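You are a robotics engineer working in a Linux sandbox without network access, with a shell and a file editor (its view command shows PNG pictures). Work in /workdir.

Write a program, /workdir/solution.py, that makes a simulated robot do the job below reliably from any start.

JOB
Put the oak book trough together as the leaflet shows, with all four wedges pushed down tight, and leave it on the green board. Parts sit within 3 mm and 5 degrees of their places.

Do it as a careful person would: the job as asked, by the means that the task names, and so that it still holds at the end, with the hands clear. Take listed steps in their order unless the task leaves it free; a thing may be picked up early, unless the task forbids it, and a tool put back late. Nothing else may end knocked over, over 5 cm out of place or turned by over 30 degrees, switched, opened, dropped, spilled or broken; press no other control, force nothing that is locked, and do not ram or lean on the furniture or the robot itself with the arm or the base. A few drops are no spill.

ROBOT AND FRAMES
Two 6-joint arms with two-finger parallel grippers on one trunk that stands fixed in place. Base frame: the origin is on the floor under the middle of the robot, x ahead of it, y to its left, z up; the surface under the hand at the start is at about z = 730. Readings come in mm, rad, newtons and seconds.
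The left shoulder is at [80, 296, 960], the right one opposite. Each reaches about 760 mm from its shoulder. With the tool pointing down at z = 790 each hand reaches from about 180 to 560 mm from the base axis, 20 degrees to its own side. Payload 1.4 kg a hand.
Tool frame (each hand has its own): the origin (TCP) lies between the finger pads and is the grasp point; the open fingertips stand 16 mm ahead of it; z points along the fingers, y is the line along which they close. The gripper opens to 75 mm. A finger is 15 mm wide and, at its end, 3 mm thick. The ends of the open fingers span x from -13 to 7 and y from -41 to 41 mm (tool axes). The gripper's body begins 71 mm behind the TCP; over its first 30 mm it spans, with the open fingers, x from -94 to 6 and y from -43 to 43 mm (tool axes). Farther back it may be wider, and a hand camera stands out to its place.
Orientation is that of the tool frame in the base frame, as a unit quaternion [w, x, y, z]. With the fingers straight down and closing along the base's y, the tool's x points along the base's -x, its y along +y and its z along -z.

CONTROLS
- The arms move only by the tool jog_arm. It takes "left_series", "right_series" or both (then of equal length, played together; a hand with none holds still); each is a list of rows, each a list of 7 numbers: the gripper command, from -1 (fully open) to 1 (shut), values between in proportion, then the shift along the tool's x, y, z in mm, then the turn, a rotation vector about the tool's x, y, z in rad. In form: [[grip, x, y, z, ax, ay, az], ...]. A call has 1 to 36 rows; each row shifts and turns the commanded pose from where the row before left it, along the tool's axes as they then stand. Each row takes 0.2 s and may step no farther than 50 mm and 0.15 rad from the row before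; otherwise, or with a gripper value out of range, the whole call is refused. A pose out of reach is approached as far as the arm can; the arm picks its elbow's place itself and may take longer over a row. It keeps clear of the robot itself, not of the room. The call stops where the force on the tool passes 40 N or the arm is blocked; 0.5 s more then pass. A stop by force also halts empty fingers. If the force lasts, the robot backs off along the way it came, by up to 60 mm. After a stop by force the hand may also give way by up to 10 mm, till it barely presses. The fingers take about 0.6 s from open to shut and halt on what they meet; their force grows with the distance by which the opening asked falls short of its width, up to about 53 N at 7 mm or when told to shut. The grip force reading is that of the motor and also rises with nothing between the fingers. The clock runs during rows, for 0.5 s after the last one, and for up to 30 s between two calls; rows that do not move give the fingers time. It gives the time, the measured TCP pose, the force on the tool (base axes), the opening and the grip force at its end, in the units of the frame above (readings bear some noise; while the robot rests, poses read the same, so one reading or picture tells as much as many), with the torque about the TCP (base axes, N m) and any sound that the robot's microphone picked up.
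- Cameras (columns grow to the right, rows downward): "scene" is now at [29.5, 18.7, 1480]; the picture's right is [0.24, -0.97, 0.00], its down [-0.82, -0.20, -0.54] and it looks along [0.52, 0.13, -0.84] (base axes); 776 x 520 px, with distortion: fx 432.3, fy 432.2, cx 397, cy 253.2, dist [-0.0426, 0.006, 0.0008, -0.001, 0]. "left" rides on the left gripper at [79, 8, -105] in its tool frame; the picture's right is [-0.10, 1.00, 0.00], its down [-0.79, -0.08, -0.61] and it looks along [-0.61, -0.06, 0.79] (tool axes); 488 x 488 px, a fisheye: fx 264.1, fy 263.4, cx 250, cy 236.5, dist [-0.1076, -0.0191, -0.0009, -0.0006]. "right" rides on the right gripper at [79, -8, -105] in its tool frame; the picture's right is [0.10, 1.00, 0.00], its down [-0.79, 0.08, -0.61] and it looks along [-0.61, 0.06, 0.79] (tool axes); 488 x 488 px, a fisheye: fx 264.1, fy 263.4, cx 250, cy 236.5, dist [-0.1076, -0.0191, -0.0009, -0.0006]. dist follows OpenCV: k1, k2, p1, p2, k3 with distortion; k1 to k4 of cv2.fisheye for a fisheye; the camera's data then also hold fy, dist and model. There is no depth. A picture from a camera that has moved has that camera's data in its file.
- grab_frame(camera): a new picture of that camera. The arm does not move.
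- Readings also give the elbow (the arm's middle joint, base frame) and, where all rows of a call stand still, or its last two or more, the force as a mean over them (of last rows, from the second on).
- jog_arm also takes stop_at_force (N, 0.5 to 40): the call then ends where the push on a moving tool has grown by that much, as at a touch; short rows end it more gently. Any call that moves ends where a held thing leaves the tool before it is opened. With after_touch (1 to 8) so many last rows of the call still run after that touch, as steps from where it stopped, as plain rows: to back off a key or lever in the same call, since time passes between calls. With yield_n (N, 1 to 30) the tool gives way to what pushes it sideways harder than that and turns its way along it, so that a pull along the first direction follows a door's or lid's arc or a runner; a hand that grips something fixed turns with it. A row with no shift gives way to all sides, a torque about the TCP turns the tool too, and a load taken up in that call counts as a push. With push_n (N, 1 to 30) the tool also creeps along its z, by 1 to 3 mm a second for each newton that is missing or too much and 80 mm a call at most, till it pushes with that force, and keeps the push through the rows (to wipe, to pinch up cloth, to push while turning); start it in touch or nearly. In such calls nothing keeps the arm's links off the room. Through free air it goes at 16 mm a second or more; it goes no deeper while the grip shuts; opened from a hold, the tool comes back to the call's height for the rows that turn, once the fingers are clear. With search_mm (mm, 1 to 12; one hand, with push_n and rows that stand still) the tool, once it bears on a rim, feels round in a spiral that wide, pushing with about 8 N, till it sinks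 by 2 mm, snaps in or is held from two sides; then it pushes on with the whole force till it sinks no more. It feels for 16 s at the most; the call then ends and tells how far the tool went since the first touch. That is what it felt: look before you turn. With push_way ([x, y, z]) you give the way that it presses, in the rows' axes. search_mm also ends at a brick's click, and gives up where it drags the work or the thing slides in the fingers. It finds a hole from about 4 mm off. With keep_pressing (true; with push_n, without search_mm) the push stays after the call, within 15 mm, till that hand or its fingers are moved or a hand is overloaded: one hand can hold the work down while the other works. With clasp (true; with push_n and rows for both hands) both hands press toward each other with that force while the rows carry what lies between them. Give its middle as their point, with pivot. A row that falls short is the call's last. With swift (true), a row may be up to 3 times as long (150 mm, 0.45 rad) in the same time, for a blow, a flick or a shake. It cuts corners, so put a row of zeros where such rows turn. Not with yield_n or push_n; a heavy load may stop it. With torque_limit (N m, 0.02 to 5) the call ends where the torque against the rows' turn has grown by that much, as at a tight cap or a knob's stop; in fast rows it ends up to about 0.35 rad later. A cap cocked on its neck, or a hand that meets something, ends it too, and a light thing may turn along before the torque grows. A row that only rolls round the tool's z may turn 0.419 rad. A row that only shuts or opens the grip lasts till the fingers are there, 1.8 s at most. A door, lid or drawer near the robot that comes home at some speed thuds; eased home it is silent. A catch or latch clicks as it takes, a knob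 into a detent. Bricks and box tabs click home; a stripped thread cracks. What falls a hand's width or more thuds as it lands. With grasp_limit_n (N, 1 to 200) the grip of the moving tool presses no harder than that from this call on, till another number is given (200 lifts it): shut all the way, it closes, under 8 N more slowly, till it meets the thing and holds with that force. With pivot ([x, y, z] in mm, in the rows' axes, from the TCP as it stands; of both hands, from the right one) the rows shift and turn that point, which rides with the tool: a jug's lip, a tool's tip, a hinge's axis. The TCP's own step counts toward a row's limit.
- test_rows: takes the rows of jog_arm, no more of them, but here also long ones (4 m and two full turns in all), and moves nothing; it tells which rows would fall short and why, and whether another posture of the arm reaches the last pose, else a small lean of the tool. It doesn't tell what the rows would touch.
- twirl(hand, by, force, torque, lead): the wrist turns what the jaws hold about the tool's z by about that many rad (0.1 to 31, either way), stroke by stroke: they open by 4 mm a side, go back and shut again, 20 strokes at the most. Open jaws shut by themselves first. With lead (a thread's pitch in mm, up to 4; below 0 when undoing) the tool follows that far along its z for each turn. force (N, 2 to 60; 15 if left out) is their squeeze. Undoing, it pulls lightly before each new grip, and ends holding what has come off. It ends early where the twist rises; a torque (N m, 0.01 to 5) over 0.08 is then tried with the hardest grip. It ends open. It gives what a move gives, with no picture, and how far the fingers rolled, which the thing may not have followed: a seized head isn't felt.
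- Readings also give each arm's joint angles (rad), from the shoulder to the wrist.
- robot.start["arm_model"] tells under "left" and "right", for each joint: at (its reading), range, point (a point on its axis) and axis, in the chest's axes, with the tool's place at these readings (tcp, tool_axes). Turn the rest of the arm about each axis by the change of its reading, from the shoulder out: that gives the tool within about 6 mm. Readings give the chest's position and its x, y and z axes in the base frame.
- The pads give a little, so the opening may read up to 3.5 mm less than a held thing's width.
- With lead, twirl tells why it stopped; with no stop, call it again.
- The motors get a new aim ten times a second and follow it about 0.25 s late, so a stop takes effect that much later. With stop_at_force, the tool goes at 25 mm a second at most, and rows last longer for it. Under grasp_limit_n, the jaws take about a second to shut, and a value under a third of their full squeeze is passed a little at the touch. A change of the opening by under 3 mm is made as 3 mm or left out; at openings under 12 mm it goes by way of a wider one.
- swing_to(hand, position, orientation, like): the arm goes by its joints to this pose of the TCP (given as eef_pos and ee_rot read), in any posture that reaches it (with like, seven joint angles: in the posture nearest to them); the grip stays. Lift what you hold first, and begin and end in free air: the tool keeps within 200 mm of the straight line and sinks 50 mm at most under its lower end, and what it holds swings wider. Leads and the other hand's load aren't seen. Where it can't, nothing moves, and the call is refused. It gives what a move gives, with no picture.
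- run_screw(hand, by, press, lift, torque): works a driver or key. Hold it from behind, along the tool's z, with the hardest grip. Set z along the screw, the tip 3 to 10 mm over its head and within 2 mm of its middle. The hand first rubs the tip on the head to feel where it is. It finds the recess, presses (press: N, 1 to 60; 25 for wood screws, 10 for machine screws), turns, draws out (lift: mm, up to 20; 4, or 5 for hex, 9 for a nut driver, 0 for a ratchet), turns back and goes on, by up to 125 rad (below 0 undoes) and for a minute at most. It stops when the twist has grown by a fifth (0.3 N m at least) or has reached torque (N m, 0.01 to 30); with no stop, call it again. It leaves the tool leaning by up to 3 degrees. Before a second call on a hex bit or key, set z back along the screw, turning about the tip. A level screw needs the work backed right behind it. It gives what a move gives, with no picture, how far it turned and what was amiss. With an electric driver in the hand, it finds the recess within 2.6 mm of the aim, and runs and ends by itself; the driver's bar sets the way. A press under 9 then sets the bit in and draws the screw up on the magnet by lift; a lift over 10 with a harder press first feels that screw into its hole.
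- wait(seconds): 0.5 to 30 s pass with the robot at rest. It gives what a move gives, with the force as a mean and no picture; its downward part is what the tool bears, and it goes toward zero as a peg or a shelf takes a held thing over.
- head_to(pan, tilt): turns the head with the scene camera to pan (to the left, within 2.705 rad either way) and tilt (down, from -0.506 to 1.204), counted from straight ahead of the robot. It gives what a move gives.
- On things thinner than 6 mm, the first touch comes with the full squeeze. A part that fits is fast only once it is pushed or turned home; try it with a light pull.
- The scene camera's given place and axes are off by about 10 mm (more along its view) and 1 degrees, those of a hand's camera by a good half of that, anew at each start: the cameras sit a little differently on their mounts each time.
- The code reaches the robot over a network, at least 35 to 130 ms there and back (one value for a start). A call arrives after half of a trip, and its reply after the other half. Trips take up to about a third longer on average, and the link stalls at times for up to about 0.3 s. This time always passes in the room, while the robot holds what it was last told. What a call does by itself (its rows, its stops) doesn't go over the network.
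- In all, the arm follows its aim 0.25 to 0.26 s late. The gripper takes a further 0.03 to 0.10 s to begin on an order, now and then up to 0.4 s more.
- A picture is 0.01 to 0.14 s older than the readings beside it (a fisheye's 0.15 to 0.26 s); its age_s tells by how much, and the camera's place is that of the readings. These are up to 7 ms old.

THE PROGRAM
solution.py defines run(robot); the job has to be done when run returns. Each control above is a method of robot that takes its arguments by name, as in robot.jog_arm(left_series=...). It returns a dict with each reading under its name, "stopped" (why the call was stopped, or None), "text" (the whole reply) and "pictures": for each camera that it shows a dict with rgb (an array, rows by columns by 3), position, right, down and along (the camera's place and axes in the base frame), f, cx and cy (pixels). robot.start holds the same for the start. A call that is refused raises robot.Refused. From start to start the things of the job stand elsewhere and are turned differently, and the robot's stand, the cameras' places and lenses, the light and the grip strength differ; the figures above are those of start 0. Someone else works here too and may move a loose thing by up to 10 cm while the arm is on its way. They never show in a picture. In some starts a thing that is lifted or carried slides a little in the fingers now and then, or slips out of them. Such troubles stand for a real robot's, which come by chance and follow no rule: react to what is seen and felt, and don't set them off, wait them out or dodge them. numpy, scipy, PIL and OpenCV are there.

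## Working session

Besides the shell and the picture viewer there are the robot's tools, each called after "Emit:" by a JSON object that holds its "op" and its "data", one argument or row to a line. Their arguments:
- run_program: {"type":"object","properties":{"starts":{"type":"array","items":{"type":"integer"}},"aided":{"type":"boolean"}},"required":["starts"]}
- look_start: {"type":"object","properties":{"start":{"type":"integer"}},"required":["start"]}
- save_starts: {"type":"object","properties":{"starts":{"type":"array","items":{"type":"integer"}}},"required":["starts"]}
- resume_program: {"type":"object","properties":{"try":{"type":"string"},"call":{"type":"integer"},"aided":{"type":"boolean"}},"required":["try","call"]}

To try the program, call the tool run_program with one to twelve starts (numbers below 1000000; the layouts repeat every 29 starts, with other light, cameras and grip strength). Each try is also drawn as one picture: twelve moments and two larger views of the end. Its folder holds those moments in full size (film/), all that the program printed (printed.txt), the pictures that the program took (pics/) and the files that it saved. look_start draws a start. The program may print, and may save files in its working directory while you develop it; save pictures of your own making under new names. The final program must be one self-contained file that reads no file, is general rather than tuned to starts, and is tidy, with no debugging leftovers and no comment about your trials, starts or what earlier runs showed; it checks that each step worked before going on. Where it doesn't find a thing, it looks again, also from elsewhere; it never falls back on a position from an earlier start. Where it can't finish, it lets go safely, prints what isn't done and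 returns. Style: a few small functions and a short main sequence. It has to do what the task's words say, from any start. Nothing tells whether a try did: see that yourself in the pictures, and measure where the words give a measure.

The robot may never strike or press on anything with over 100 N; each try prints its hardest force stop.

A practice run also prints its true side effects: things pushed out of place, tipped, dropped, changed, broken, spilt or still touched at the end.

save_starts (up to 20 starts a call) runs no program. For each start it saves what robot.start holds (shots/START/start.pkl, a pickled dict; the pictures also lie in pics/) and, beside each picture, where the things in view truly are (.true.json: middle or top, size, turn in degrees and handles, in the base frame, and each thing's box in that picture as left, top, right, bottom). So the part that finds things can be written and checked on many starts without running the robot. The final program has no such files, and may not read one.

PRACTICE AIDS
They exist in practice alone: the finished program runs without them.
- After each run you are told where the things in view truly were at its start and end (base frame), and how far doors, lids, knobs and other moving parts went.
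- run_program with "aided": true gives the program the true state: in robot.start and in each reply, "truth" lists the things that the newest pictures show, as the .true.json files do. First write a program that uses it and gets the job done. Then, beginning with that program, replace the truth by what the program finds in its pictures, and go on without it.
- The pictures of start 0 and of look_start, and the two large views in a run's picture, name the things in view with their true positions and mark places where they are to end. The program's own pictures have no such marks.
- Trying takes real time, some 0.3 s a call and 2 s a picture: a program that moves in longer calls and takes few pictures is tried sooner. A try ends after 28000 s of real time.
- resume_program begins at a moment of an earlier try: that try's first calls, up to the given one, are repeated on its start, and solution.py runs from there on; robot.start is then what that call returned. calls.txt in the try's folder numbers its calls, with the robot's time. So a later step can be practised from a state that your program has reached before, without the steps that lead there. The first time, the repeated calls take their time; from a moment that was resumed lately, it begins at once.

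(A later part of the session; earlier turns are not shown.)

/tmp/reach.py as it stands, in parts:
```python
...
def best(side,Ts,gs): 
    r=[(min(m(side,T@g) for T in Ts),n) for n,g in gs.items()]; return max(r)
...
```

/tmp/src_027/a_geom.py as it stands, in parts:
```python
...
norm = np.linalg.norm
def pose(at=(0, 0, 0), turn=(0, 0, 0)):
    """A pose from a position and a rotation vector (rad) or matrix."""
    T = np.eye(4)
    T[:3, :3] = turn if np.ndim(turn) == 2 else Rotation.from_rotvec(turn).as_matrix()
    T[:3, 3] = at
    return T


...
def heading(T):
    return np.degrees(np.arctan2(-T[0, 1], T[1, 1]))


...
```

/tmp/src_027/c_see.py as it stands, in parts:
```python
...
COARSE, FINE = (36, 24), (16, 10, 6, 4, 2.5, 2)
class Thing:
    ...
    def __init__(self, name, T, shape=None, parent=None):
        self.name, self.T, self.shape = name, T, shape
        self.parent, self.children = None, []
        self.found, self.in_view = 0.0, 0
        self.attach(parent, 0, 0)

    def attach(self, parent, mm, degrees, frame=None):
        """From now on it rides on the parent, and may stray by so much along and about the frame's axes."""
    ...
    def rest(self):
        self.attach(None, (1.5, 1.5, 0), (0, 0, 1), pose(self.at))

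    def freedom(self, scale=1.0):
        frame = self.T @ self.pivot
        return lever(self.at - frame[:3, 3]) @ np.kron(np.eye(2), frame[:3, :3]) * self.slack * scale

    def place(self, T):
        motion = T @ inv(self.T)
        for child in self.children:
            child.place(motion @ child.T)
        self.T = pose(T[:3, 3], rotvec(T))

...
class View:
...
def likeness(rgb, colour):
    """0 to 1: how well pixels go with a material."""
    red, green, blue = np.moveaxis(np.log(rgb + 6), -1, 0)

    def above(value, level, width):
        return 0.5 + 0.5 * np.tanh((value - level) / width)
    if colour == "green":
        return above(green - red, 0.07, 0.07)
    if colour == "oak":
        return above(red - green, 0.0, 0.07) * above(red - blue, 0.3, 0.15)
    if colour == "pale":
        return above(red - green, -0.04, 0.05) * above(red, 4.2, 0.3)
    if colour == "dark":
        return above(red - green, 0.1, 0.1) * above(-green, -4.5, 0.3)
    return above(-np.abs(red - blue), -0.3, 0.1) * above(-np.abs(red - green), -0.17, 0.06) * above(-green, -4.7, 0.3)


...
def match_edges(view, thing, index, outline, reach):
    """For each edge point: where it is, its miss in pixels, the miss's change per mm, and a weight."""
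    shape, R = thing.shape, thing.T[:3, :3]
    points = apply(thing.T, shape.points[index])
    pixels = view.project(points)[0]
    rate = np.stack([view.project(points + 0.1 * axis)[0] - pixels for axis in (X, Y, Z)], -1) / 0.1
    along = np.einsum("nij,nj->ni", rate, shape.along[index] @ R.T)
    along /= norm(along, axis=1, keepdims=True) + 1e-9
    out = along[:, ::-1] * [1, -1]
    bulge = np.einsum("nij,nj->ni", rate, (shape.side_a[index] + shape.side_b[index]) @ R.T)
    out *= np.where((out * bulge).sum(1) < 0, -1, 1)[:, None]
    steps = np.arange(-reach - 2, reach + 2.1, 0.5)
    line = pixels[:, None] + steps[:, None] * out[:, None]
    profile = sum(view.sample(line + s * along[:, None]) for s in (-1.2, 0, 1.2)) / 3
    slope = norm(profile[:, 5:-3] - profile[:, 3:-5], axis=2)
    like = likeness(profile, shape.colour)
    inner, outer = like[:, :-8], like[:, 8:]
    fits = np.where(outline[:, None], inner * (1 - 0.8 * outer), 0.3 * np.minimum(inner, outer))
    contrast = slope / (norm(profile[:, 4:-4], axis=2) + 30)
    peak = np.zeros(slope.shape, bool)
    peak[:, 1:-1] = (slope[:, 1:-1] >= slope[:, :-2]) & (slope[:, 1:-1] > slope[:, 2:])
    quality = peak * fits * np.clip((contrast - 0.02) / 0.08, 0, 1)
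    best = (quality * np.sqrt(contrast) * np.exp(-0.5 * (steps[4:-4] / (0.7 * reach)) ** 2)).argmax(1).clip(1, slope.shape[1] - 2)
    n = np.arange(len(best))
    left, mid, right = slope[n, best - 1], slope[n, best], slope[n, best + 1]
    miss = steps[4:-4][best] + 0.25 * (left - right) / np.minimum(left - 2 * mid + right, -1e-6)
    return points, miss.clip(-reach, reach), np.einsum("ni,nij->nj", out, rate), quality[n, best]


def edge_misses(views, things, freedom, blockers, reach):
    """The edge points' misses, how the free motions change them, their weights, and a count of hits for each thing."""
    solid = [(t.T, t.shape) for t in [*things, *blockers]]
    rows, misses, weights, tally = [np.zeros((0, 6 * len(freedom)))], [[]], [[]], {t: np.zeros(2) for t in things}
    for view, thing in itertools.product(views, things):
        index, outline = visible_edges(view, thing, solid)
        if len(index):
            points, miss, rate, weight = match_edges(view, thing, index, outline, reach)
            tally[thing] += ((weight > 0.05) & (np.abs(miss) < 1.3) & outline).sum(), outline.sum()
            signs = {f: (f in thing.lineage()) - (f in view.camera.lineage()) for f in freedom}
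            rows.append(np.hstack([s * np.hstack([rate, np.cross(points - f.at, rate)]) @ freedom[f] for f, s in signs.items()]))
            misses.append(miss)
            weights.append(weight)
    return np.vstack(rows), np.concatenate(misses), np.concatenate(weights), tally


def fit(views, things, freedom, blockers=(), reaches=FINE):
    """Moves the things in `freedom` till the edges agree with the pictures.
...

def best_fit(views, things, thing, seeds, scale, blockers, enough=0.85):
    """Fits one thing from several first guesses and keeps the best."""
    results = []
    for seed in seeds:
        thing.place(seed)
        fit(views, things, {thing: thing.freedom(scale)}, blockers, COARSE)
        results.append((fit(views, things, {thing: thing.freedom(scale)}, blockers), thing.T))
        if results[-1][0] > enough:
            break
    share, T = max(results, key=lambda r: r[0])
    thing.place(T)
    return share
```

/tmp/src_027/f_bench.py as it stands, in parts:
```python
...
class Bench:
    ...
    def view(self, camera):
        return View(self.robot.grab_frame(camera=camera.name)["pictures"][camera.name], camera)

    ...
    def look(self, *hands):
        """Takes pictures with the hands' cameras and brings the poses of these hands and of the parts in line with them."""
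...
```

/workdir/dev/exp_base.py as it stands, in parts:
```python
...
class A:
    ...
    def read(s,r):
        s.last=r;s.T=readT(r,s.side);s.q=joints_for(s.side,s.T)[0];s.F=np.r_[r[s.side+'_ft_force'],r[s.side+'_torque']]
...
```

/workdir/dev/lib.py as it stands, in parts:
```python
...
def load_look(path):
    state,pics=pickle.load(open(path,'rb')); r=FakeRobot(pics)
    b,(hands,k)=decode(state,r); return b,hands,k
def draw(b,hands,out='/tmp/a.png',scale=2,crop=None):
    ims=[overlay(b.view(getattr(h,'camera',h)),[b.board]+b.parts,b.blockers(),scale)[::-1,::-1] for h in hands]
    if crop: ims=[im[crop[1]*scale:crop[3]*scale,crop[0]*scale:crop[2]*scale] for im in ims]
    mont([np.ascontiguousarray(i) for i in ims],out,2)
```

```bash
cd /workdir && cat dev/dbg.py dev/lib.py dev/dry.py dev/dryall.sh dev/res.py dev/feeds.py dev/jl.py dev/mont.py /tmp/v.py; ls runs | tail -30; nproc
```

```text
def overlay(view, things, blockers=(), scale=2, crop=None):
    im=cv2.resize(view.lens['rgb'],None,fx=scale,fy=scale,interpolation=cv2.INTER_CUBIC)
    solid=[(t.T,t.shape) for t in [*things,*blockers]]
    for t in things:
        idx,outl=visible_edges(view,t,solid)
        if not len(idx): continue
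        pts,miss,rate,w=match_edges(view,t,idx,outl,2)
        px=(view.project(pts)[0]+.5)*scale-.5
        for p,m,ww,o in zip(px,miss,w,outl):
            col=(255,0,0) if ww<.05 or abs(m)>1.3 else ((0,255,255) if o else (0,0,255))
            cv2.circle(im,(int(round(p[0]*16)),int(round(p[1]*16))),12 if scale<3 else 16,col,-1,cv2.LINE_AA,4)
    if crop is not None: im=im[crop[1]*scale:crop[3]*scale,crop[0]*scale:crop[2]*scale]
    return im
def show(T): return np.r_[T[:3,3],np.degrees(rotvec(T))].round(2)
np.set_printoptions(precision=2, suppress=True, linewidth=170)
def encode(bench,extra=None):
    objs=[bench]; shapes={**SHAPES,**FINGERS,'palm':PALM}
    def enc(x):
        if x is bench.robot: return ('@r',0)
        if isinstance(x,(Thing,Bench)):
            if not any(o is x for o in objs): objs.append(x)
            return ('@o',[i for i,o in enumerate(objs) if o is x][0])
        if isinstance(x,Shape): return ('@s',[k for k,v in shapes.items() if v is x][0])
        if isinstance(x,(list,tuple)): return type(x)(enc(y) for y in x)
        if isinstance(x,dict): return {enc(k):enc(v) for k,v in x.items() if not(isinstance(k,str) and k in('pictures','text','truth'))}
        if isinstance(x,np.ndarray): return x.copy()
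        return x
    out=[]; ex=enc(extra)
    while len(out)<len(objs): o=objs[len(out)]; out.append((type(o).__name__,enc(o.__dict__)))
    return out,ex
def decode(state,robot):
    data,ex=state; objs=[object.__new__(globals()[n]) for n,_ in data]; shapes={**SHAPES,**FINGERS,'palm':PALM}
    def dec(x):
        if isinstance(x,tuple) and len(x)==2 and isinstance(x[0],str) and x[0] in('@o','@s','@r'): return objs[x[1]] if x[0]=='@o' else robot if x[0]=='@r' else shapes[x[1]]
        if isinstance(x,(list,tuple)): return type(x)(dec(y) for y in x)
        if isinstance(x,dict): return {dec(k):dec(v) for k,v in x.items()}
        if isinstance(x,np.ndarray): return x.copy()
        return x
    for o,(_,d) in zip(objs,data): o.__dict__.update(dec(d))
    return objs[0],dec(ex)
import glob, pickle, sys, json, time
sys.path.insert(0,'/workdir/dev')
from mont import mont
for _f in sorted(glob.glob('/workdir/src/[a-y]_*.py'))+['/workdir/dev/dbg.py','/workdir/dev/calib.py']:
    exec(compile(open(_f).read(),_f,'exec'))
def truth_things(tr):
    out=[]
    for t in tr:
        k={'green board':'board','trough shelf':'shelf','trough rail':'rail','trough end':'end','dark wedge':'wedge','wedge block':'block'}.get(t['name'])
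        if k:
            c=np.array(t.get('centre',t.get('top')),float); c[2]={'board':740,'shelf':749,'rail':762,'end':740,'wedge':745,'block':740}[k]
            out.append(Thing(k,pose(c,[0,0,np.radians(t['yaw']+90)]),SHAPES[k]))
    return out
class FakeRobot:
    def __init__(s,pics): s.pics={n:{**p,'rgb':cv2.imdecode(p['rgb'],1)} for n,p in pics}
    def grab_frame(s,camera): return {'pictures':s.pics}
def load_look(path):
    state,pics=pickle.load(open(path,'rb')); r=FakeRobot(pics)
    b,(hands,k)=decode(state,r); return b,hands,k
def draw(b,hands,out='/tmp/a.png',scale=2,crop=None):
    ims=[overlay(b.view(getattr(h,'camera',h)),[b.board]+b.parts,b.blockers(),scale)[::-1,::-1] for h in hands]
    if crop: ims=[im[crop[1]*scale:crop[3]*scale,crop[0]*scale:crop[2]*scale] for im in ims]
    mont([np.ascontiguousarray(i) for i in ims],out,2)
# ideal-robot dry run: checks the planning for reach and collisions
exec(open('/workdir/dev/lib.py').read())
exec(compile(open('/workdir/src/z_main.py').read(),'z_main','exec'))
B=pickle.load(open('/workdir/dev/boards.pkl','rb'))
V=len(sys.argv)==2
def log(*a):
    if a[0] in('TROUBLE','STOPPED'): S['w'].append(str(a))
def checkpoint(*a): pass
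_print=print
def print(*a,**k):
    if a[0]!='left:': _print(*a,**k)
class Dry:
    Refused=KeyError
    def __init__(s,k): s.start=pickle.load(open('/workdir/shots/%d/start.pkl'%k,'rb'))
S={}
def setq(h,q):
    h.q=np.array(q); h.place(h.pose_at(h.q))
    for s,f in h.fingers.items(): f.place(h.T@shift(y=s*h.opening/2))
def ctx():
    f=sys._getframe(2); n=[]
    while f:
        if f.f_code.co_name not in('glide','follow','<module>','run','<lambda>','settle','dry'): n.append(f.f_code.co_name)
        f=f.f_back
    return '/'.join(n[::-1])
def follow(h,path):
    b=S['b']; c=ctx(); S['t']+=0.2*len(path)+0.9
    m=min(joints_for(h.side,links(h.side,q)[-1])[1] for q in path); m=min(m,min(min((q-LOW).min(),(HIGH-q).min()) for q in path))
    skip=[]
    contact=not c.endswith('travel')
    if contact and h.load: skip=list(h.load.family())
    o=b.other(h)
    g=min(clearance(b,h,h.pose_at(q),skip=skip,alone=contact and 'hand_over' in c) for q in path) if b.parts else 99
    if V: print('  %-50s %s n=%d reach %.2f gap %.1f'%(c,h.side[0],len(path),m,g),show(h.pose_at(path[-1]))[:3].round())
    if m<0.055: S['w'].append('%s %s reach %.2f'%(c,h.side[0],m))
    if g<(2.5 if contact else 4) and not (c.endswith('release') and len(path)==1) and not c.endswith('draw_wedge/take'): S['w'].append('%s %s gap %.1f'%(c,h.side[0],g))
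    setq(h,path[-1])
Hand.follow=follow
def settle(h,T,*a,**k): S['t']+=2; follow(h,[h.joints(T)[0]])
Hand.settle=settle
def setop(h,mm):
    f=sys._getframe(1); S['t']+=1.2
    h.opening=max(mm,WIDTH[f.f_locals['part'].name]-1) if f.f_code.co_name=='take' else mm; setq(h,h.q)
Hand.set_opening=setop
def press(h,*a): S['t']+=4
Hand.press=press
def look(b,*hands):
    b.relink(); S['t']+=0.7; S['p']+=len(hands)
    for p in b.parts:
        p.found=1
        if p in b.joints and p.name=='wedge' and b.joints[p][0] is not b.block: p.place(b.joints[p][0].T@b.joints[p][1])
    if S['b'].ends[1] in b.joints and not b.left.load and not b.right.load:
        e=b.ends[0]; mo=flat(e.T)@inv(e.T); root=e.lineage()[-1]; root.place(mo@root.T); b.ends[1].place(e.T@seat_of('end'))
    return 1
Bench.look=look
_sh=Bench.short_of_home
def survey(b):
    S['b']=b; T=B[S['k']]; b.board.place(T)
    for n,P in (('shelf',shift(35,0,9)),('rail',shift(-105,0,22)),('end',shift(30,245)),('end',shift(30,-245)),('block',shift(0,-335))): b.parts.append(Thing(n,T@P,SHAPES[n]))
    b.shelf,b.rail,*b.ends,b.block=b.parts
    b.wedges=[Thing('wedge',b.block.T@shift(x,0,5),SHAPES['wedge']) for x in POCKETS]
    b.joints={w:(b.block,shift(x,0,5)) for w,x in zip(b.wedges,POCKETS)}; b.parts+=b.wedges; b.relink(); b.block_home=T@shift(0,-335)
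    for h in b.hands: setq(h,h.joints(shift(290,440*h.sign,1000)@tool(-45*h.sign,25))[0])
    if 'tweak' in S: S['tweak'](b)
_choose=choose
def choose(o,r):
    x=_choose(o,r); c=sys._getframe(1).f_code.co_name
    if sys._getframe(2).f_code.co_name=='ratings': return x
    if V: print('   choose',c,'%.2f'%x[1],show(inv(S['b'].board.T)@x[0]).round() if c not in('best_grasp','push_wedge','travel','make_way') else '')
    if x[1]<0.5: S['w'].append('choose %s %.2f'%(c,x[1]))
    return x
def dry(k):
    S.update(k=k,t=0,p=0,w=[]); t=time.time()
    try: run(Dry(k))
    except Trouble as e:
        import traceback; S['w'].append('TROUBLE %s in %s'%(e,[f.name for f in traceback.extract_tb(e.__traceback__)][2:]))
    print(k,B[k][:2,3].round(),'t=%d pics=%d cpu=%d'%(S['t'],S['p'],time.time()-t),'; '.join(dict.fromkeys(S['w'])),flush=True)
if __name__=='__main__':
    for k in (map(int,sys.argv[1:]) if sys.argv[1:] else range(29)): dry(k)
cd /workdir
python3 dev/dry.py 0 1 2 3 4 5 6 7 8 9 10 11 12 13 14 > /tmp/d1.txt 2>&1 &  python3 dev/dry.py 15 16 17 18 19 20 21 22 23 24 25 26 27 28 > /tmp/d2.txt 2>&1; wait; cat /tmp/d1.txt /tmp/d2.txt
import sys,pickle,subprocess
# res.py RUN LOOKNO|cpname test.py : builds a solution that resumes; prints the call number
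run,what,test=sys.argv[1:4]; import glob,re
d=glob.glob('/workdir/runs/%03d_*'%int(run))[0]
log=open(d+'/log.txt').read()
if what.isdigit():
    state=pickle.load(open(d+'/k%03d.pkl'%int(what),'rb'))[0]
else: state=pickle.load(open(d+'/cp_%s.pkl'%what,'rb'))
pickle.dump(state,open('/tmp/state.pkl','wb'))
t=max(o['reply']['time_s'] for n,o in state[0] if n=='Hand')
calls=[l.split() for l in open(d+'/calls.txt')]
c=[x for x in calls if abs(float(x[1])-t)<0.051 and x[3]!='grab_frame']
subprocess.run(['python3','/workdir/dev/build.py',test,'/tmp/state.pkl'])
print(d.split('/')[-1],'call',c)
import sys,re,glob
# compact view of the misfits in every feed
for d in sorted(glob.glob('/workdir/runs/%03d_*'%int(sys.argv[1]))):
    step='';cur=None;look=0;n=0
    for l in list(open(d+'/log.txt'))+['end']:
        w=l.split()
        if w[0]=='look': look=w[1]; continue
        if w[0] in('join','set_wedge'): step=' '.join(w)
        if w[0]=='misfit' and cur is not None:
            v=[float(x) for x in re.findall(r'-?\d+\.?\d*',l)]
            cur.append('%s(%.1f %.1f %.1f|%.0f %.0f %.0f)'%(look,*v)); continue
        if cur is not None and w[0]!='SOUND':
            n+=1
            if len(sys.argv)<3 or sys.argv[2] in step: print(d.split('_')[-1],step,len(cur),' '.join(cur[:int(sys.argv[3]) if len(sys.argv)>3 else 9]))
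            cur=None
        if w[0]=='feed': cur=[]
import sys,numpy as np
np.set_printoptions(precision=1,suppress=True,linewidth=200,floatmode='fixed')
d,side,t0,t1=sys.argv[1],sys.argv[2],float(sys.argv[3]),float(sys.argv[4]); prev=None
for l in open(d+'/joints.txt'):
    r=l.split()
    if r[0]!=side: continue
    v=np.array(r[1:],float)
    if t0<=v[0]<=t1 and prev is not None:
        f=lambda a:' '.join('%6.1f'%x for x in a)
        print('%6.1f'%v[0],'moved',f((v[7:13]-prev[7:13])*1e3),'| e',f((v[1:7]-v[7:13])*1e3),'| F',f(v[13:16]),'| %.1f'%v[19])
    prev=v
print('q',prev[7:13].round(2).tolist())
import sys
from PIL import Image, ImageDraw
def mont(files,out,cols=3,scale=1.0,rot=False):
    ims=[Image.open(f).convert('RGB') if isinstance(f,str) else Image.fromarray(f) for f in files]
    if rot: ims=[i.rotate(180) for i in ims]
    ims=[i.resize((int(i.width*scale),int(i.height*scale)),Image.LANCZOS) for i in ims]
    w=max(i.width for i in ims);h=max(i.height for i in ims)
    W=Image.new('RGB',(w*min(cols,len(ims)),h*((len(ims)+cols-1)//cols)))
    for k,(i,f) in enumerate(zip(ims,files)):
        W.paste(i,((k%cols)*w,(k//cols)*h))
        ImageDraw.Draw(W).text(((k%cols)*w+3,(k//cols)*h+3),f.split('/')[-1] if isinstance(f,str) else str(k),fill=(255,255,0))
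    W.save(out)
if __name__=='__main__':
    mont(sys.argv[4:],sys.argv[1],int(sys.argv[2]),float(sys.argv[3]))
exec(open('/workdir/dev/lib.py').read())
def around(b,hands,point,half=60,scale=5):
    ims=[]
    for h in hands:
        v=b.view(h.camera); px=v.project(np.array([point]))[0][0].astype(int)
        x0=int(np.clip(px[0]-half,0,488-2*half)); y0=int(np.clip(px[1]-half,0,488-2*half))
        im=overlay(v,[b.board]+b.parts,b.blockers(),scale,(x0,y0,x0+2*half,y0+2*half))
        ims.append(np.ascontiguousarray(im[::-1,::-1]))
    return ims
if __name__=='__main__':
    ims=[]
    for n in sys.argv[3:]:
        b,hands,k=load_look('/workdir/runs/%s/k%03d.pkl'%(sys.argv[1],int(n))); b.look(*hands)
        ims+=around(b,hands,eval(sys.argv[2]))
    mont(ims,'/tmp/a.png',2)
021_start4
022_start4
023_start4
024_start4
025_start4
026_start0
026_start1
026_start14
026_start18
026_start2
026_start20
026_start23
026_start25
026_start3
026_start4
026_start6
026_start8
027_start0
027_start1
027_start14
027_start18
027_start2
027_start20
027_start23
027_start25
027_start3
027_start4
027_start6
027_start8
028_start23
2
```

View /workdir/start0/pics/000_scene.png

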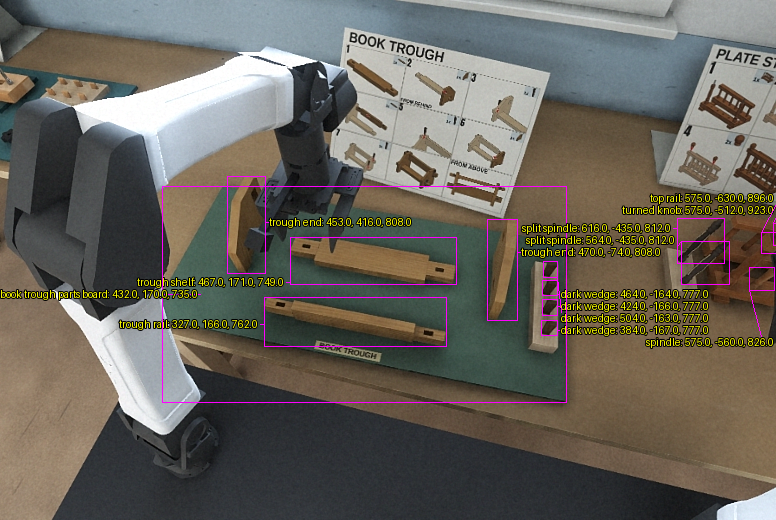

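```bash
cd /workdir && for d in runs/027_*; do echo "== $d"; grep -E "checkpoint|TROUBLE|STOPPED" $d/log.txt | cut -c1-110 | tr '\n' ';' | sed 's/checkpoint/cp/g'; echo; done
```

```text
== runs/027_start0
cp 7 t= 203.3;TROUBLE the right hand missed the wedge;TROUBLE the right hand has lost the wedge;TROUBLE the right hand has lost the wedge;TROUBLE the right hand has lost the wedge;
== runs/027_start1
cp 7 t= 99.9;cp 6 t= 324.3;TROUBLE the rail does not enter;TROUBLE the rail does not enter;TROUBLE the rail does not enter;TROUBLE the rail does not enter;
== runs/027_start14
cp 7 t= 170.6;cp 6 t= 358.2;TROUBLE the rail does not enter;TROUBLE the rail does not enter;TROUBLE the rail does not enter;TROUBLE the rail does not enter;
== runs/027_start18
cp 7 t= 116.2;TROUBLE the wedge is not where it was;cp 7 t= 358.0;cp 6 t= 443.4;cp 5 t= 612.6;TROUBLE the end does not enter;TROUBLE the end does not enter;TROUBLE the end does not enter;
== runs/027_start2
cp 7 t= 102.1;TROUBLE the right hand missed the wedge;STOPPED the rail was not found again;
== runs/027_start20
STOPPED a shelf was not found;
== runs/027_start23
STOPPED a shelf was not found;
== runs/027_start25
cp 7 t= 102.6;TROUBLE the right hand missed the wedge;TROUBLE the right hand has lost the wedge;TROUBLE the right hand has lost the wedge;TROUBLE the right hand has lost the wedge;
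== runs/027_start3
cp 7 t= 123.3;cp 6 t= 367.6;TROUBLE the hole for the rail is not where it was;STOPPED the shelf was not found again;
== runs/027_start4
cp 7 t= 107.5;cp 6 t= 280.9;cp 6 t= 407.3;TROUBLE the wedge is not where it was;cp 5 t= 577.5;cp 5 t= 629.2;TROUBLE the hole for the end is not where it was;TROUBLE the right hand was stopped: stopped in row 3 (right hand): the force on the tool passed its limit at 4;STOPPED the right hand was stopped: stopped in row 1 (right hand): the force on the tool passed its limit at 4;
== runs/027_start6
TROUBLE the shelf does not enter;TROUBLE the shelf does not enter;TROUBLE the shelf does not enter;TROUBLE the shelf does not enter;
== runs/027_start8
cp 7 t= 149.7;cp 6 t= 366.9;cp 6 t= 548.4;cp 5 t= 704.6;TROUBLE the end does not enter;TROUBLE the end does not enter;TROUBLE the end does not enter;TROUBLE the end does not enter;
```

```bash
cd /workdir && sed -n 1,175p runs/027_start4/log.txt | cut -c1-170
```

```text
park left hand
park right hand
join shelf
  choose best_grasp [   0.    -25.      9.   -110.4   110.4    29.58] 1.00 (0.0s)
  choose best_grasp [   0.    -25.      9.   -110.4   110.4    29.58] 1.00 (0.0s)
take right hand shelf
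  look 0 t=39 (0.4s) 0.94 r[ 13.7 -11.9   3.6  -2.2  -0.7  -0.1] s0.93/262 r0.99/134 e0.91/113
  look 1 t=43 (0.3s) 0.97 r[ 2.1 -2.5 -0.2  0.1  0.3 -0.2] s0.98/260 r0.95/111 e0.96/96
  look 2 t=47 (0.2s) 0.97 r[ 0.2 -0.1 -0.1 -0.1 -0.   0.1] s1.00/243 r0.91/99 e0.94/86
lift right hand 25
  look 3 t=51 (0.2s) 0.98 r[-1.3 -1.2 -1.3 -0.   0.1 -0.2] s1.00/237 r0.94/118 e0.97/58
  choose best_grasp [-18.   0.  98.   0. 145.   0.] 1.00 (0.0s)
  choose best_grasp [-18.   0.  98.   0. 145.   0.] 1.00 (0.0s)
take left hand end
  look 4 t=58 (0.5s) 0.89 l[ -0.6 -10.7  -2.   -0.9  -1.4   0. ] s0.98/143 e0.74/193
  look 5 t=62 (0.2s) 0.96 l[-2.1 -1.6  1.8 -0.1  0.5  0. ] s0.99/135 e0.91/187
  look 6 t=65 (0.3s) 0.99 l[-0.2  0.9 -0.1  0.  -0.   0.2] s1.00/129 e0.99/200
bring_together shelf
  choose bring_together [459.81 212.56 740.     0.     0.     9.6 ] 1.00 (0.1s)
  choose make_way  1.00 (0.0s)
lift left hand 8
  look 7 t=70 (0.2s) 0.96 l[-0.2 -1.2 -0.7  0.   0.1 -0.4] s0.98/129 e0.93/175
  look 8 t=72 (0.3s) 0.99 l[ 0.4  0.2  0.7  0.  -0.1 -0.1] s0.98/129 e1.00/160
  look 9 t=75 (0.2s) 0.97 l[-0.   0.4  0.4 -0.1 -0.   0.3] s0.93/129 e0.97/159
  look 10 t=77 (0.5s) 0.95 l[ 0.3 -0.7  0.2  0.1  0.   0. ] r[-0.2 -0.6  0.2  0.2 -0.2  0.1] s0.96/424 r0.86/128 e0.97/198
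feed right hand
  look 11 t=79 (0.5s) 0.96 l[-0.4  0.4 -0.  -0.1 -0.  -0. ] r[ 0.1 -0.3 -0.  -0.  -0.1 -0.1] s0.96/428 r0.92/132 e0.99/201
    misfit [  3.24 -10.74   2.1   -0.26  -0.9   -0.23]
  look 12 t=85 (0.5s) 0.95 l[-0.5 -0.1  0.1 -0.  -0.  -0. ] r[-0.6 -0.5 -0.2  0.   0.1  0.1] s0.96/418 r0.92/132 e0.94/201
    misfit [-1.19 -0.28 -0.04 -0.35 -0.25 -0.04]
  look 13 t=87 (0.4s) 0.95 l[-0.1 -0.1  0.1 -0.   0.   0. ] r[-0.2 -0.  -0.   0.  -0.1  0. ] s0.96/418 r0.88/134 e0.94/199
    misfit [-0.07 -0.33 -0.34 -0.38  0.04 -0.64]
  look 14 t=95 (0.5s) 0.95 l[-0.2 -0.2  0.1  0.   0.   0.1] r[ 0.  -0.6  0.1  0.   0.1 -0.1] s0.96/417 r0.86/135 e0.98/202
    misfit [ 0.51  3.88 -0.61 -0.01 -0.47 -0.93]
  look 15 t=98 (0.5s) 0.96 l[ 0.4 -0.1 -0.1  0.  -0.   0. ] r[ 0.2 -0.6  0.   0.  -0.1 -0.1] s0.97/414 r0.90/143 e0.96/199
    misfit [ -0.3  -26.56  -0.18  -0.23   0.19  -0.17]
  look 16 t=100 (0.4s) 0.97 l[ 0.6 -0.3  0.1  0.   0.1  0. ] r[-0.7 -0.5  0.3 -0.2  0.1  0.1] s0.99/425 r0.88/142 e0.98/211
    misfit [-0.22 -0.98 -0.51 -0.78 -0.03 -0.49]
  look 17 t=102 (0.5s) 0.98 l[ 0.   0.4 -0.2  0.  -0.  -0. ] r[-0.2 -0.  -0.3  0.  -0.1 -0.1] s0.99/420 r0.92/143 e0.99/212
    misfit [ 0.21  0.03 -0.43 -0.82  0.15 -0.45]
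release right hand
  look 18 t=108 (0.3s) 0.97 r[-1.8  1.6  0.2 -0.  -0.1  0.2] s1.00/249 r0.95/143 e0.89/63
checkpoint 7 t= 107.5
fasten left hand shelf
draw_wedge
  choose best_grasp [-55.   0.  24.   0. 150.   0.] 1.00 (0.0s)
  choose best_grasp [-55.   0.  24.   0. 150.   0.] 1.00 (0.0s)
take right hand block
  look 19 t=120 (0.4s) 0.95 r[ 5.   3.3 -3.6  0.3 -0.3  0.1] s0.97/62 r0.95/57 e1.00/89 b1.00/114 w0.98/43 w0.90/20 w0.86/14
  look 20 t=124 (0.5s) 0.96 r[ 1.1 -1.8  0.2 -0.   0.2 -0.2] s0.83/48 r1.00/20 e1.00/61 b0.98/121 w0.98/57 w0.94/18 w1.00/14
  look 21 t=127 (0.4s) 0.93 r[ 0.3  0.8  0.2 -0.  -0.2  0.1] s0.67/46 e0.94/65 b1.00/126 w0.96/69
  choose draw_wedge [ 381.08 -326.91  740.      0.      0.    -35.4 ] 1.00 (1.3s)
move_block
put_down right hand
lift right hand 8
  look 22 t=132 (0.4s) 0.93 r[-0.6 -0.6 -0.5  0.   0.2 -0.1] s0.75/44 e0.98/91 b0.99/115 w0.97/67 w1.00/15 w0.33/12
  look 23 t=136 (0.6s) 0.90 r[ 5.6  2.3 -0.8 -0.2  0.4 -0.3] r0.59/61 e0.96/47 b1.00/112 w0.97/68 w0.67/12
  look 24 t=140 (0.9s) 0.92 r[ 0.8  0.1  0.9  0.3 -0.   0.4] r0.59/58 e0.96/46 b0.98/113 w0.99/67 w0.77/13
release right hand
  look 25 t=145 (0.5s) 0.93 r[-0.8 -1.5 -1.3  0.3  0.  -0.1] s1.00/15 r0.70/90 e0.97/62 b0.98/121 w1.00/52 w0.95/21 w1.00/16
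take right hand wedge
  look 26 t=154 (0.3s) 0.95 r[-1.1  5.6  1.2 -0.4  0.   0.5] s1.00/47 r1.00/97 e0.93/135 b0.99/136 w0.96/25 w0.96/26 w0.89/27 w0.81/27
  look 27 t=157 (0.3s) 0.95 r[-0.1 -0.9 -0.3  0.  -0.1 -0.2] s1.00/38 r0.96/100 e0.96/139 b0.99/149 w0.96/27 w0.97/31 w0.91/33 w1.00/32
  look 28 t=167 (0.2s) 0.95 r[-0.  -0.4 -0.1 -0.2 -0.  -0.1] s1.00/33 r0.95/105 e0.97/141 b0.99/165 w0.93/27 w0.97/33 w0.89/38 w0.97/37
lift right hand 40
  look 29 t=171 (0.3s) 0.94 r[-0.9  0.4  0.2  0.1 -0.2 -0. ] s0.97/61 r0.90/115 e0.94/166 b1.00/128 w0.85/27 w1.00/24 w1.00/27 w1.00/29
lay_by shelf
  choose lay_by [455.85 217.43 740.     0.     0.    10.99] 1.00 (0.0s)
put_down left hand
  look 30 t=174 (0.2s) 0.98 l[ 1.9 -0.6  3.3 -2.  -0.2 -0.4] s0.99/225 e0.98/168
  look 31 t=177 (0.2s) 0.99 l[-0.1  0.2 -0.  -0.2  0.1  0.1] s1.00/226 e0.98/169
release left hand
  look 32 t=181 (0.2s) 0.96 l[ 0.6 -2.3  1.1 -0.1  0.2 -0. ] s1.00/233 e0.88/182
hand_over right hand left hand
  choose hand_over [ 362.46 -126.77  810.      0.      0.     -0.4 ] 1.00 (0.0s)
  look 33 t=185 (0.5s) 0.87 r[ 0.5 -0.5  1.6  0.   0.2  0.3] s0.94/159 r0.97/174 e0.98/53 e0.88/50 b0.47/15 w0.71/31 w0.00/12 w0.00/22
take left hand wedge
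  look 34 t=194 (0.2s) 0.96 l[ 9.3  2.6 -2.8 -0.6 -1.6  0.4] r0.98/106 e0.96/160 b0.90/50 w0.98/62 w0.88/17
  look 35 t=197 (0.3s) 0.96 l[1.4 1.  0.2 0.1 0.2 0.1] r1.00/112 e0.95/176 b0.98/55 w0.90/79 w0.81/21
  look 36 t=203 (0.3s) 0.96 l[0.7 0.5 0.3 0.1 0.1 0. ] r0.98/117 e0.95/184 b0.95/58 w0.94/93 w0.86/21
release right hand
  look 37 t=209 (0.2s) 0.95 r[-1.2 -1.2 -2.6 -0.1  1.2  0.4] s0.91/89 r0.96/70 e0.97/62 w0.74/23
set_wedge left hand shelf
  look 38 t=216 (0.6s) 0.90 l[-1.5  0.8 -0.5  0.2 -0.4 -0.3] s1.00/54 r0.88/75 e0.85/46 e0.96/246 b0.92/24 w0.92/89
feed left hand
  look 39 t=219 (0.3s) 0.92 l[ 0.1 -0.3  0.  -0.1  0.   0. ] s1.00/67 r0.95/84 e0.89/37 e1.00/265 b0.91/23 w0.93/91 w1.00/11
    misfit [ 1.65  4.54  4.53  0.43 -0.43  0.07]
  look 40 t=220 (0.4s) 0.90 l[ 0.2  1.1  0.2  0.   0.2 -0. ] s1.00/69 r0.80/85 e0.89/27 e0.98/266 b0.91/22 w0.91/92
    misfit [-0.41  1.18  0.71  0.3   0.01 -0.47]
  look 41 t=227 (0.4s) 0.89 l[ 0.3  1.  -0.3 -0.1 -0.   0. ] s0.90/67 r0.74/80 e1.00/18 e0.95/299 b0.92/13 w0.92/79 w1.00/12
    misfit [-0.5   1.75 -6.86 -0.02  0.88 -0.26]
release left hand
  look 42 t=234 (0.7s) 0.87 l[ 1.  -2.7 -0.8  0.2  0.1 -0.2] s0.71/49 r0.96/72 e0.86/36 e0.93/256 b0.91/23 w0.83/46 w1.00/11
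push_wedge left hand wedge
  choose push_wedge [ -5.47   4.87  78.76  -2.71 159.33 -15.34] 1.00 (0.0s)
  look 43 t=242 (0.4s) 0.92 l[-3.  -2.7  1.8 -0.4 -0.2  0.6] s0.87/175 r1.00/43 e0.86/133 w0.92/39
  look 44 t=246 (0.7s) 0.94 l[-1.1 -0.8  0.4  0.1 -0.1  0.2] s0.98/168 r0.94/17 e1.00/19 e0.87/173 w0.95/38
  look 45 t=258 (0.5s) 0.94 l[-0.3  0.6 -0.4  0.   0.1  0.1] s0.98/169 r1.00/13 e1.00/23 e0.86/174 w0.86/49
   pressed 10 tip [ 1.86  1.91 72.1 ] [  1.41   0.75  20.32 -12.26   3.42  -3.54]
  look 46 t=261 (0.5s) 0.95 l[ 0.4 -1.3  0.4 -0.1 -0.  -0.2] s0.99/158 r0.97/31 e1.00/28 e0.87/166 w0.95/40
   after 10 [  0.7    0.59  17.44 -13.07   2.28  -3.32] [ 0.07 -1.47 -0.01  1.78 -0.03 -0.39]
  look 47 t=263 (0.3s) 0.95 l[-0.3  1.3  0.3 -0.   0.   0.3] s0.97/166 r1.00/26 e1.00/24 e0.89/159 w0.93/46
  look 48 t=276 (0.8s) 0.89 l[-4.6 22.   0.2 -0.1 -0.5  0.2] s0.99/167 e0.94/50 e0.92/182 w0.98/48
   pressed 25 tip [-1.13  5.35 68.65] [  0.43   3.01  22.49 -14.91   1.47  -2.65]
  look 49 t=278 (0.7s) 0.88 l[ 1.8 -1.4 -0.2  0.5  0.2 -0.2] s0.98/157 e1.00/51 e0.90/192 w0.98/44
   after 25 [  0.72   2.21  21.09 -15.77   1.84  -0.86] [-0.05 -1.44  0.11  1.72  0.09 -1.89]
checkpoint 6 t= 280.9
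join rail
  choose best_grasp [   0.    -25.      9.   -104.09  104.09   37.89] 1.00 (0.0s)
  choose best_grasp [   0.    -25.      9.   -104.09  104.09   37.89] 1.00 (0.0s)
take right hand rail
  look 50 t=293 (0.7s) 0.90 r[ 0.1 -4.3 -2.2  0.3 -0.   0.2] s0.80/119 r0.95/200 e0.87/63
  look 51 t=296 (0.7s) 0.91 r[-0.5  0.6  0.1 -0.1 -0.4 -0.1] s0.84/148 r0.98/179 e0.93/57
  look 52 t=300 (0.6s) 0.82 r[-0.1  0.4 -0.1 -0.1  0.2 -0.1] s0.63/143 r0.86/154 e1.00/61
lift right hand 25
  look 53 t=303 (0.2s) 0.91 r[ 0.  -0.9 -0.1  0.1 -0.1  0.1] s0.92/159 r0.90/147 e0.96/96
  choose best_grasp [-18.   0.  98.   0. 145.   0.] 0.00 (0.0s)
  choose best_grasp [-18.   0.  98.   0. 145.   0.] 0.00 (0.0s)
take left hand end
  look 54 t=308 (0.9s) 0.94 l[  0.2 -25.1   2.   -0.8  -1.    0. ] s1.00/232 e0.81/21 e0.87/167 w0.90/31
  look 55 t=312 (0.4s) 0.96 l[-2.   1.  -0.4 -0.1 -0.  -0.2] s0.98/208 e0.92/189 w0.94/48
  look 56 t=322 (0.8s) 0.92 l[-1.9 -8.9 -0.1  2.3 -0.7  4.2] s0.98/216 e0.93/214 w1.00/41
  look 57 t=331 (0.9s) 0.88 l[ 1.2  5.   3.4 -1.7  0.3 -3.7] s0.81/205 e0.86/218 w0.97/40
  look 58 t=341 (0.9s) 0.89 l[-0.7  3.4 -0.9 -0.1 -0.6  0. ] s0.90/213 e0.80/210 w1.00/42
bring_together rail
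  choose bring_together [444.54 172.67 740.     0.     0.     9.6 ] 0.99 (0.2s)
  choose make_way  1.00 (0.0s)
lift left hand 8
  look 59 t=356 (0.7s) 0.99 l[ 2.1 10.3 -8.3 -0.5 -1.7 -1.4] s1.00/225 e0.95/19 e0.98/159 w0.97/33
  look 60 t=360 (0.6s) 0.99 l[ 2.5 -1.4  6.2  0.4  1.2 -0.2] s0.98/219 r1.00/82 e0.99/173 w1.00/31
  look 61 t=364 (0.2s) 0.98 l[ 0.5  0.   0.9 -0.2 -0.3  0.3] s0.97/217 r1.00/85 e0.99/170 w0.97/31
  look 62 t=376 (1.4s) 0.93 l[-0.2 -2.4  0.9  0.1  0.1  0.2] r[-3.2 -0.3  0.3 -0.3  0.9 -0.4] s1.00/327 r0.79/330 e0.99/219 w0.94/32
feed right hand
  look 63 t=378 (0.9s) 0.96 l[-0.8  2.1 -1.3 -0.1 -0.4  0. ] r[-0.6  1.4 -0.7  0.3  0.3  0. ] s1.00/356 r0.93/315 e0.98/193 w0.85/27
    misfit [ 5.42 -7.08  0.81  0.24 -0.03 -0.05]
  look 64 t=387 (0.5s) 0.94 l[ 0.4 -0.7  0.8 -0.1  0.2 -0.2] r[-0.3 -1.4  1.5 -0.2 -0.3 -0. ] s0.98/346 r0.85/314 e0.99/206 w0.86/29
    misfit [ 0.03 -1.08 -0.66 -0.09 -0.77  1.07]
  look 65 t=392 (0.4s) 0.96 l[ 0.5  1.  -0.8 -0.  -0.1  0.1] r[ 1.4  1.6 -1.6  0.2  0.3  0.1] s1.00/313 r0.93/307 e0.97/204 w0.86/29
    misfit [ 1.16  5.67  0.14 -0.52  0.85 -0.05]
  look 66 t=395 (0.5s) 0.97 l[-0.4 -0.8  0.6 -0.   0.1 -0.1] r[-1.  -1.7  0.5 -0.1 -0.2 -0.2] s0.99/304 r0.95/294 e0.98/207 w0.93/28
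    misfit [  0.95 -25.83  -0.46   0.76   0.19  -0.18]
  look 67 t=398 (0.5s) 0.96 l[ 0.4  0.6 -0.  -0.1  0.  -0. ] r[-0.3 -1.  -0.1 -0.   0.2  0.1] s0.99/289 r0.93/299 e0.97/218 w0.93/27
    misfit [ 0.58 -1.41  0.44 -0.12  0.08  0.06]
  look 68 t=400 (0.5s) 0.96 l[ 0.1  0.3 -0.1 -0.1 -0.  -0. ] r[ 0.3 -0.3  0.   0.  -0.1 -0. ] s0.98/290 r0.92/298 e0.98/224 w0.88/26
    misfit [ 0.71 -0.98  0.25 -0.08  1.02 -0.37]
  look 69 t=402 (0.5s) 0.96 l[-0.3  0.5 -0.2 -0.1 -0.1  0. ] r[ 0.6  1.2 -0.2 -0.  -0.1 -0. ] s0.98/289 r0.93/299 e0.99/216 w0.88/26
    misfit [ 0.86  0.09 -0.11  0.32  1.14 -0.36]
release right hand
  look 70 t=407 (0.3s) 0.96 r[-2.   0.8 -0.7  0.   0.   0.1] s0.95/159 r0.98/197 e0.88/85
checkpoint 6 t= 407.3
fasten left hand rail
draw_wedge
take right hand wedge
  look 71 t=422 (0.4s) 0.91 r[ 6.9 -4.5  1.2 -0.6 -0.3  0.6] s1.00/63 e0.97/159 b0.98/150 w0.86/29 w0.96/25 w0.89/27
  look 72 t=425 (0.4s) 0.95 r[ 0.5 -0.3 -0.3  0.3  0.2 -0.2] s0.96/55 e0.97/165 b0.97/163 w0.79/33 w1.00/31 w0.94/33
  look 73 t=434 (0.4s) 0.94 r[ 0.6 -0.6  0.4 -0.   0.2 -0. ] s0.93/58 e0.98/170 b0.96/168 w0.26/23 w1.00/34 w0.97/37
TROUBLE the wedge is not where it was
recover
park right hand
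release left hand
  look 74 t=451 (0.7s) 0.87 l[ 0.5  3.8 -1.1 -0.7 -0.1 -0.6] s0.98/213 r0.73/183 e0.86/167 w0.55/33
park left hand
  scene [('shelf', np.float64(0.99), np.float64(104.0)), ('rail', np.float64(1.0), np.float64(101.0)), ('end', np.float64(0.97), np.float64(69.0)), ('end', np.float64(1.0
  scene [('shelf', np.float64(0.99), array([445.62,  41.97, 765.57,   6.21,   0.07,   9.41])), ('rail', np.float64(1.0), array([511.5 ,  44.83, 822.87,  10.61,   1.07,   
fasten left hand rail
draw_wedge
take right hand wedge
  look 75 t=468 (0.3s) 0.94 r[-0.7 -1.4 -0.7 -0.1 -0.2  0. ] s0.98/66 r0.96/28 e0.97/159 b0.99/149 w0.92/24 w0.96/26 w0.77/26
  look 76 t=472 (0.2s) 0.96 r[0.4 1.7 0.2 0.1 0.1 0.1] s0.95/63 r1.00/13 e0.99/167 b0.97/161 w0.96/26 w0.94/31 w0.91/34
  look 77 t=475 (0.3s) 0.96 r[ 0.4 -0.6  0.5  0.   0.1 -0.2] s0.95/57 e0.97/171 b1.00/183 w0.86/35 w1.00/32 w0.95/38
  look 78 t=477 (0.3s) 0.96 r[-0.2  0.1 -0.3  0.  -0.1 -0.1] s0.97/58 e0.97/170 b0.99/181 w0.93/28 w0.97/33 w0.95/38
lift right hand 40
  look 79 t=481 (0.3s) 0.94 r[-0.7 -0.1  0.2  0.  -0.1 -0. ] s0.99/74 r0.98/46 e0.89/197 b0.99/142 w0.97/31 w1.00/22 w1.00/27
lay_by rail
hand_over right hand left hand
```

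```bash
cd /workdir && for d in runs/02[1-5]_* runs/028_*; do echo $d $(tail -1 $d/calls.txt | cut -c1-40) $(stat -c %y $d/calls.txt | cut -c12-19) $(ls $d | wc -l); done; grep -h "out of reach" -r runs/028_start23/*.txt | head -3 | cut -c1-600; tail -3 runs/027_start4/truth.txt; ls runs/027_start4 | grep -v "^[kv][0-9]" | tr '\n' ' '; grep -o "Bench.*" dev/calib.py | head -3
```

```text
runs/021_start4 184 220.4 s wait 00:00:00 135
runs/022_start4 250 365.5 s swing_to 00:00:00 22
runs/023_start4 182 218.7 s jog_arm 00:00:00 7
runs/024_start4 276 327.4 s grab_frame 00:00:00 43
runs/025_start4 182 218.7 s jog_arm 00:00:00 7
runs/028_start23 83 15.9 s test_rows 00:00:00 10
146 941.7 dark wedge [443. 237. 779.] [17.0, 8.0, 64.0] -84.0
146 941.7 dark wedge [510. 241. 845.] [17.0, 8.0, 64.0] -84.0
146 941.7 trough end [508. -74. 811.] [18.0, 140.0, 135.0] -91.0
calls.txt cp_5.pkl cp_6.pkl cp_7.pkl film film.png joints.txt log.txt pics printed.txt s000.pkl s075.pkl s136.pkl solution.py truth.txt 
```

```bash
cd /workdir && ls -la --time-style=full-iso runs/027_start4/{log.txt,k000.pkl,k050.pkl,k100.pkl} runs/025_start4/{log.txt,k000.pkl} runs/024_start4/{log.txt,k0*0.pkl} 2>&1 | cut -c30-; grep -E "look (0|50|100) " runs/027_start4/log.txt | cut -c1-30; head -3 runs/024_start4/log.txt; tail -2 runs/024_start4/log.txt; cat dev/calib.py | head -20
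```

```text
tart4/k000.pkl': No such file or directory
950 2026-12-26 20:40:11.763598890 +0000 runs/024_start4/k000.pkl
179 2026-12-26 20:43:10.350333095 +0000 runs/024_start4/k010.pkl
062 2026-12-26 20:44:12.727163105 +0000 runs/024_start4/log.txt
 75 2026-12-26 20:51:45.039184728 +0000 runs/025_start4/log.txt
304 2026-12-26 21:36:46.387313869 +0000 runs/027_start4/k000.pkl
013 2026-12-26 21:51:05.028464899 +0000 runs/027_start4/k050.pkl
081 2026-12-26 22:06:10.468150328 +0000 runs/027_start4/k100.pkl
539 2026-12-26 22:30:41.227468515 +0000 runs/027_start4/log.txt
  look 0 t=39 (0.4s) 0.94 r[ 1
  look 50 t=293 (0.7s) 0.90 r[
  look 100 t=600 (0.2s) 0.91 r
shelf in end [ -25.77 -120.26   33.22    2.68   -0.52   -1.75]
  look 0 t=227 (1.0s) 0.84 l[ 2.8 -3.2 -2.   0.1 -0.1 -0.7] s0.68/59 r0.57/70 e0.89/259 w0.93/97
    misfit [ 3.57 33.03 12.12  1.22  0.05 -0.86]
  look 15 t=327 (0.7s) 0.87 l[ 0.9  1.3 -5.4  0.8 -0.5 -0.7] s0.87/67 r0.96/77 e0.88/267 w0.56/43
    misfit [  0.91  -5.88 -41.23 -12.64  -0.12  -3.19]
# joint fit of shape parameters and poses
def pieces_motion(make, p, eps=1e-2):
    """make(p)->(solids,holes); returns function shape-> d points / d params"""
    so,ho=make(p); base=so+ho
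    D=[]
    for k in range(len(p)):
        q=np.array(p,float); q[k]+=eps; s2,h2=make(q); D.append([(b-a)/eps for a,b in zip(base,s2+h2)])
    def motion(shape):
        P=shape.points; out=np.zeros((len(P),3,len(p))); best=np.full(len(P),1e9)
        for n,c in enumerate(base):
            for i,j in itertools.combinations(range(len(c)),2):
                d=c[j]-c[i]; L=norm(d)
                if L<1e-6: continue
                t=((P-c[i])@d)/L**2; e=norm(P-c[i]-t[:,None]*d,axis=1)+np.where((t<0)|(t>1),9,0)+(1-abs(shape.along@d)/L)
                m=e<best; best[m]=e[m]
                for k in range(len(p)): out[m,:,k]=D[k][n][i]*(1-t[m,None])+D[k][n][j]*t[m,None]
        return out
    return motion
def calibrate(sets, makers, p, sig, iters=6, reach=2, kw={}):
    """sets: list of (views, things, freedom, blockers, priors); makers: name->make"""
```

```bash
cd /workdir && python3 - <<'EOF'
import re
def sub(f,a,b,n=1):
    s=open(f).read(); assert s.count(a)>=1,(f,a); assert n!=1 or s.count(a)==1,(f,a,s.count(a)); open(f,'w').write(s.replace(a,b))
f='src/c_see.py'
sub(f,'''        self.found, self.in_view = 0.0, 0
''','''        self.found, self.in_view, self.handled = 0.0, 0, False
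''')
sub(f,'''        self.attach(None, (1.5, 1.5, 0), (0, 0, 1), pose(self.at))
''','''        give = 0.4 * self.handled
        self.attach(None, (1.5, 1.5, give), (give, give, 1), pose(self.at))
''')
sub(f,'''        return above(red - green, 0.0, 0.07) * above(red - blue, 0.3, 0.15)
''','''        depth = np.clip((5.75 - green) / 0.75, 0.4, 1)  # bright light washes the colour out
        return above((red - green) / depth, 0.0, 0.07) * above((red - blue) / depth, 0.25, 0.15)
''')
sub(f,'''    return points, miss.clip(-reach, reach), np.einsum("ni,nij->nj", out, rate), quality[n, best]
''','''    rate = np.einsum("ni,nij->nj", out, rate)
    near = np.hypot(1, 0.25 * norm(rate, axis=1))  # close to the lens, the shape's own errors show
    return points, miss.clip(-reach, reach) / near, rate / near[:, None], quality[n, best]
''')
sub(f,'''            tally[thing] += ((weight > 0.05) & (np.abs(miss) < 1.3) & outline).sum(), outline.sum()
''','''            if view.fisheye == views[0].fisheye:
                tally[thing] += ((weight > 0.05) & (np.abs(miss) < 1.3) & outline).sum(), outline.sum()
''')
s=open(f).read(); i=s.index('def best_fit')
s=s[:i]+'''def best_fit(views, things, thing, seeds, scale, blockers, passes=(COARSE, FINE), enough=0.85):
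    """Fits one thing from several first guesses and keeps the best."""
    results = []
    for seed in seeds:
        thing.place(seed)
        shares = [fit(views, things, {thing: thing.freedom(scale)}, blockers, reaches) for reaches in passes]
        results.append((shares[-1] * min(1, sum(t.in_view for t in things) / 12), thing.T))
        if results[-1][0] > enough:
            break
    share, T = max(results, key=lambda r: r[0])
    thing.place(T)
    return share
'''
open(f,'w').write(s)
f='src/a_geom.py'
sub(f,'''    return np.degrees(np.arctan2(-T[0, 1], T[1, 1]))
''','''    return np.degrees(np.arctan2(T[1, 0] - T[0, 1], T[0, 0] + T[1, 1]))
''')
EOF
cat > /tmp/t1.py <<'EOF'
exec(open('/workdir/dev/lib.py').read())
# what do the hand views look like when a wedge is held at the slot
b,hands,k=load_look('/workdir/runs/027_start4/k041.pkl')
for t in [b.board,b.head]+b.parts+list(b.hands): t.handled=False
b.look(*hands); draw(b,hands,'/tmp/a.png',2)
EOF
python3 /tmp/t1.py
```

```text
(no output)
```

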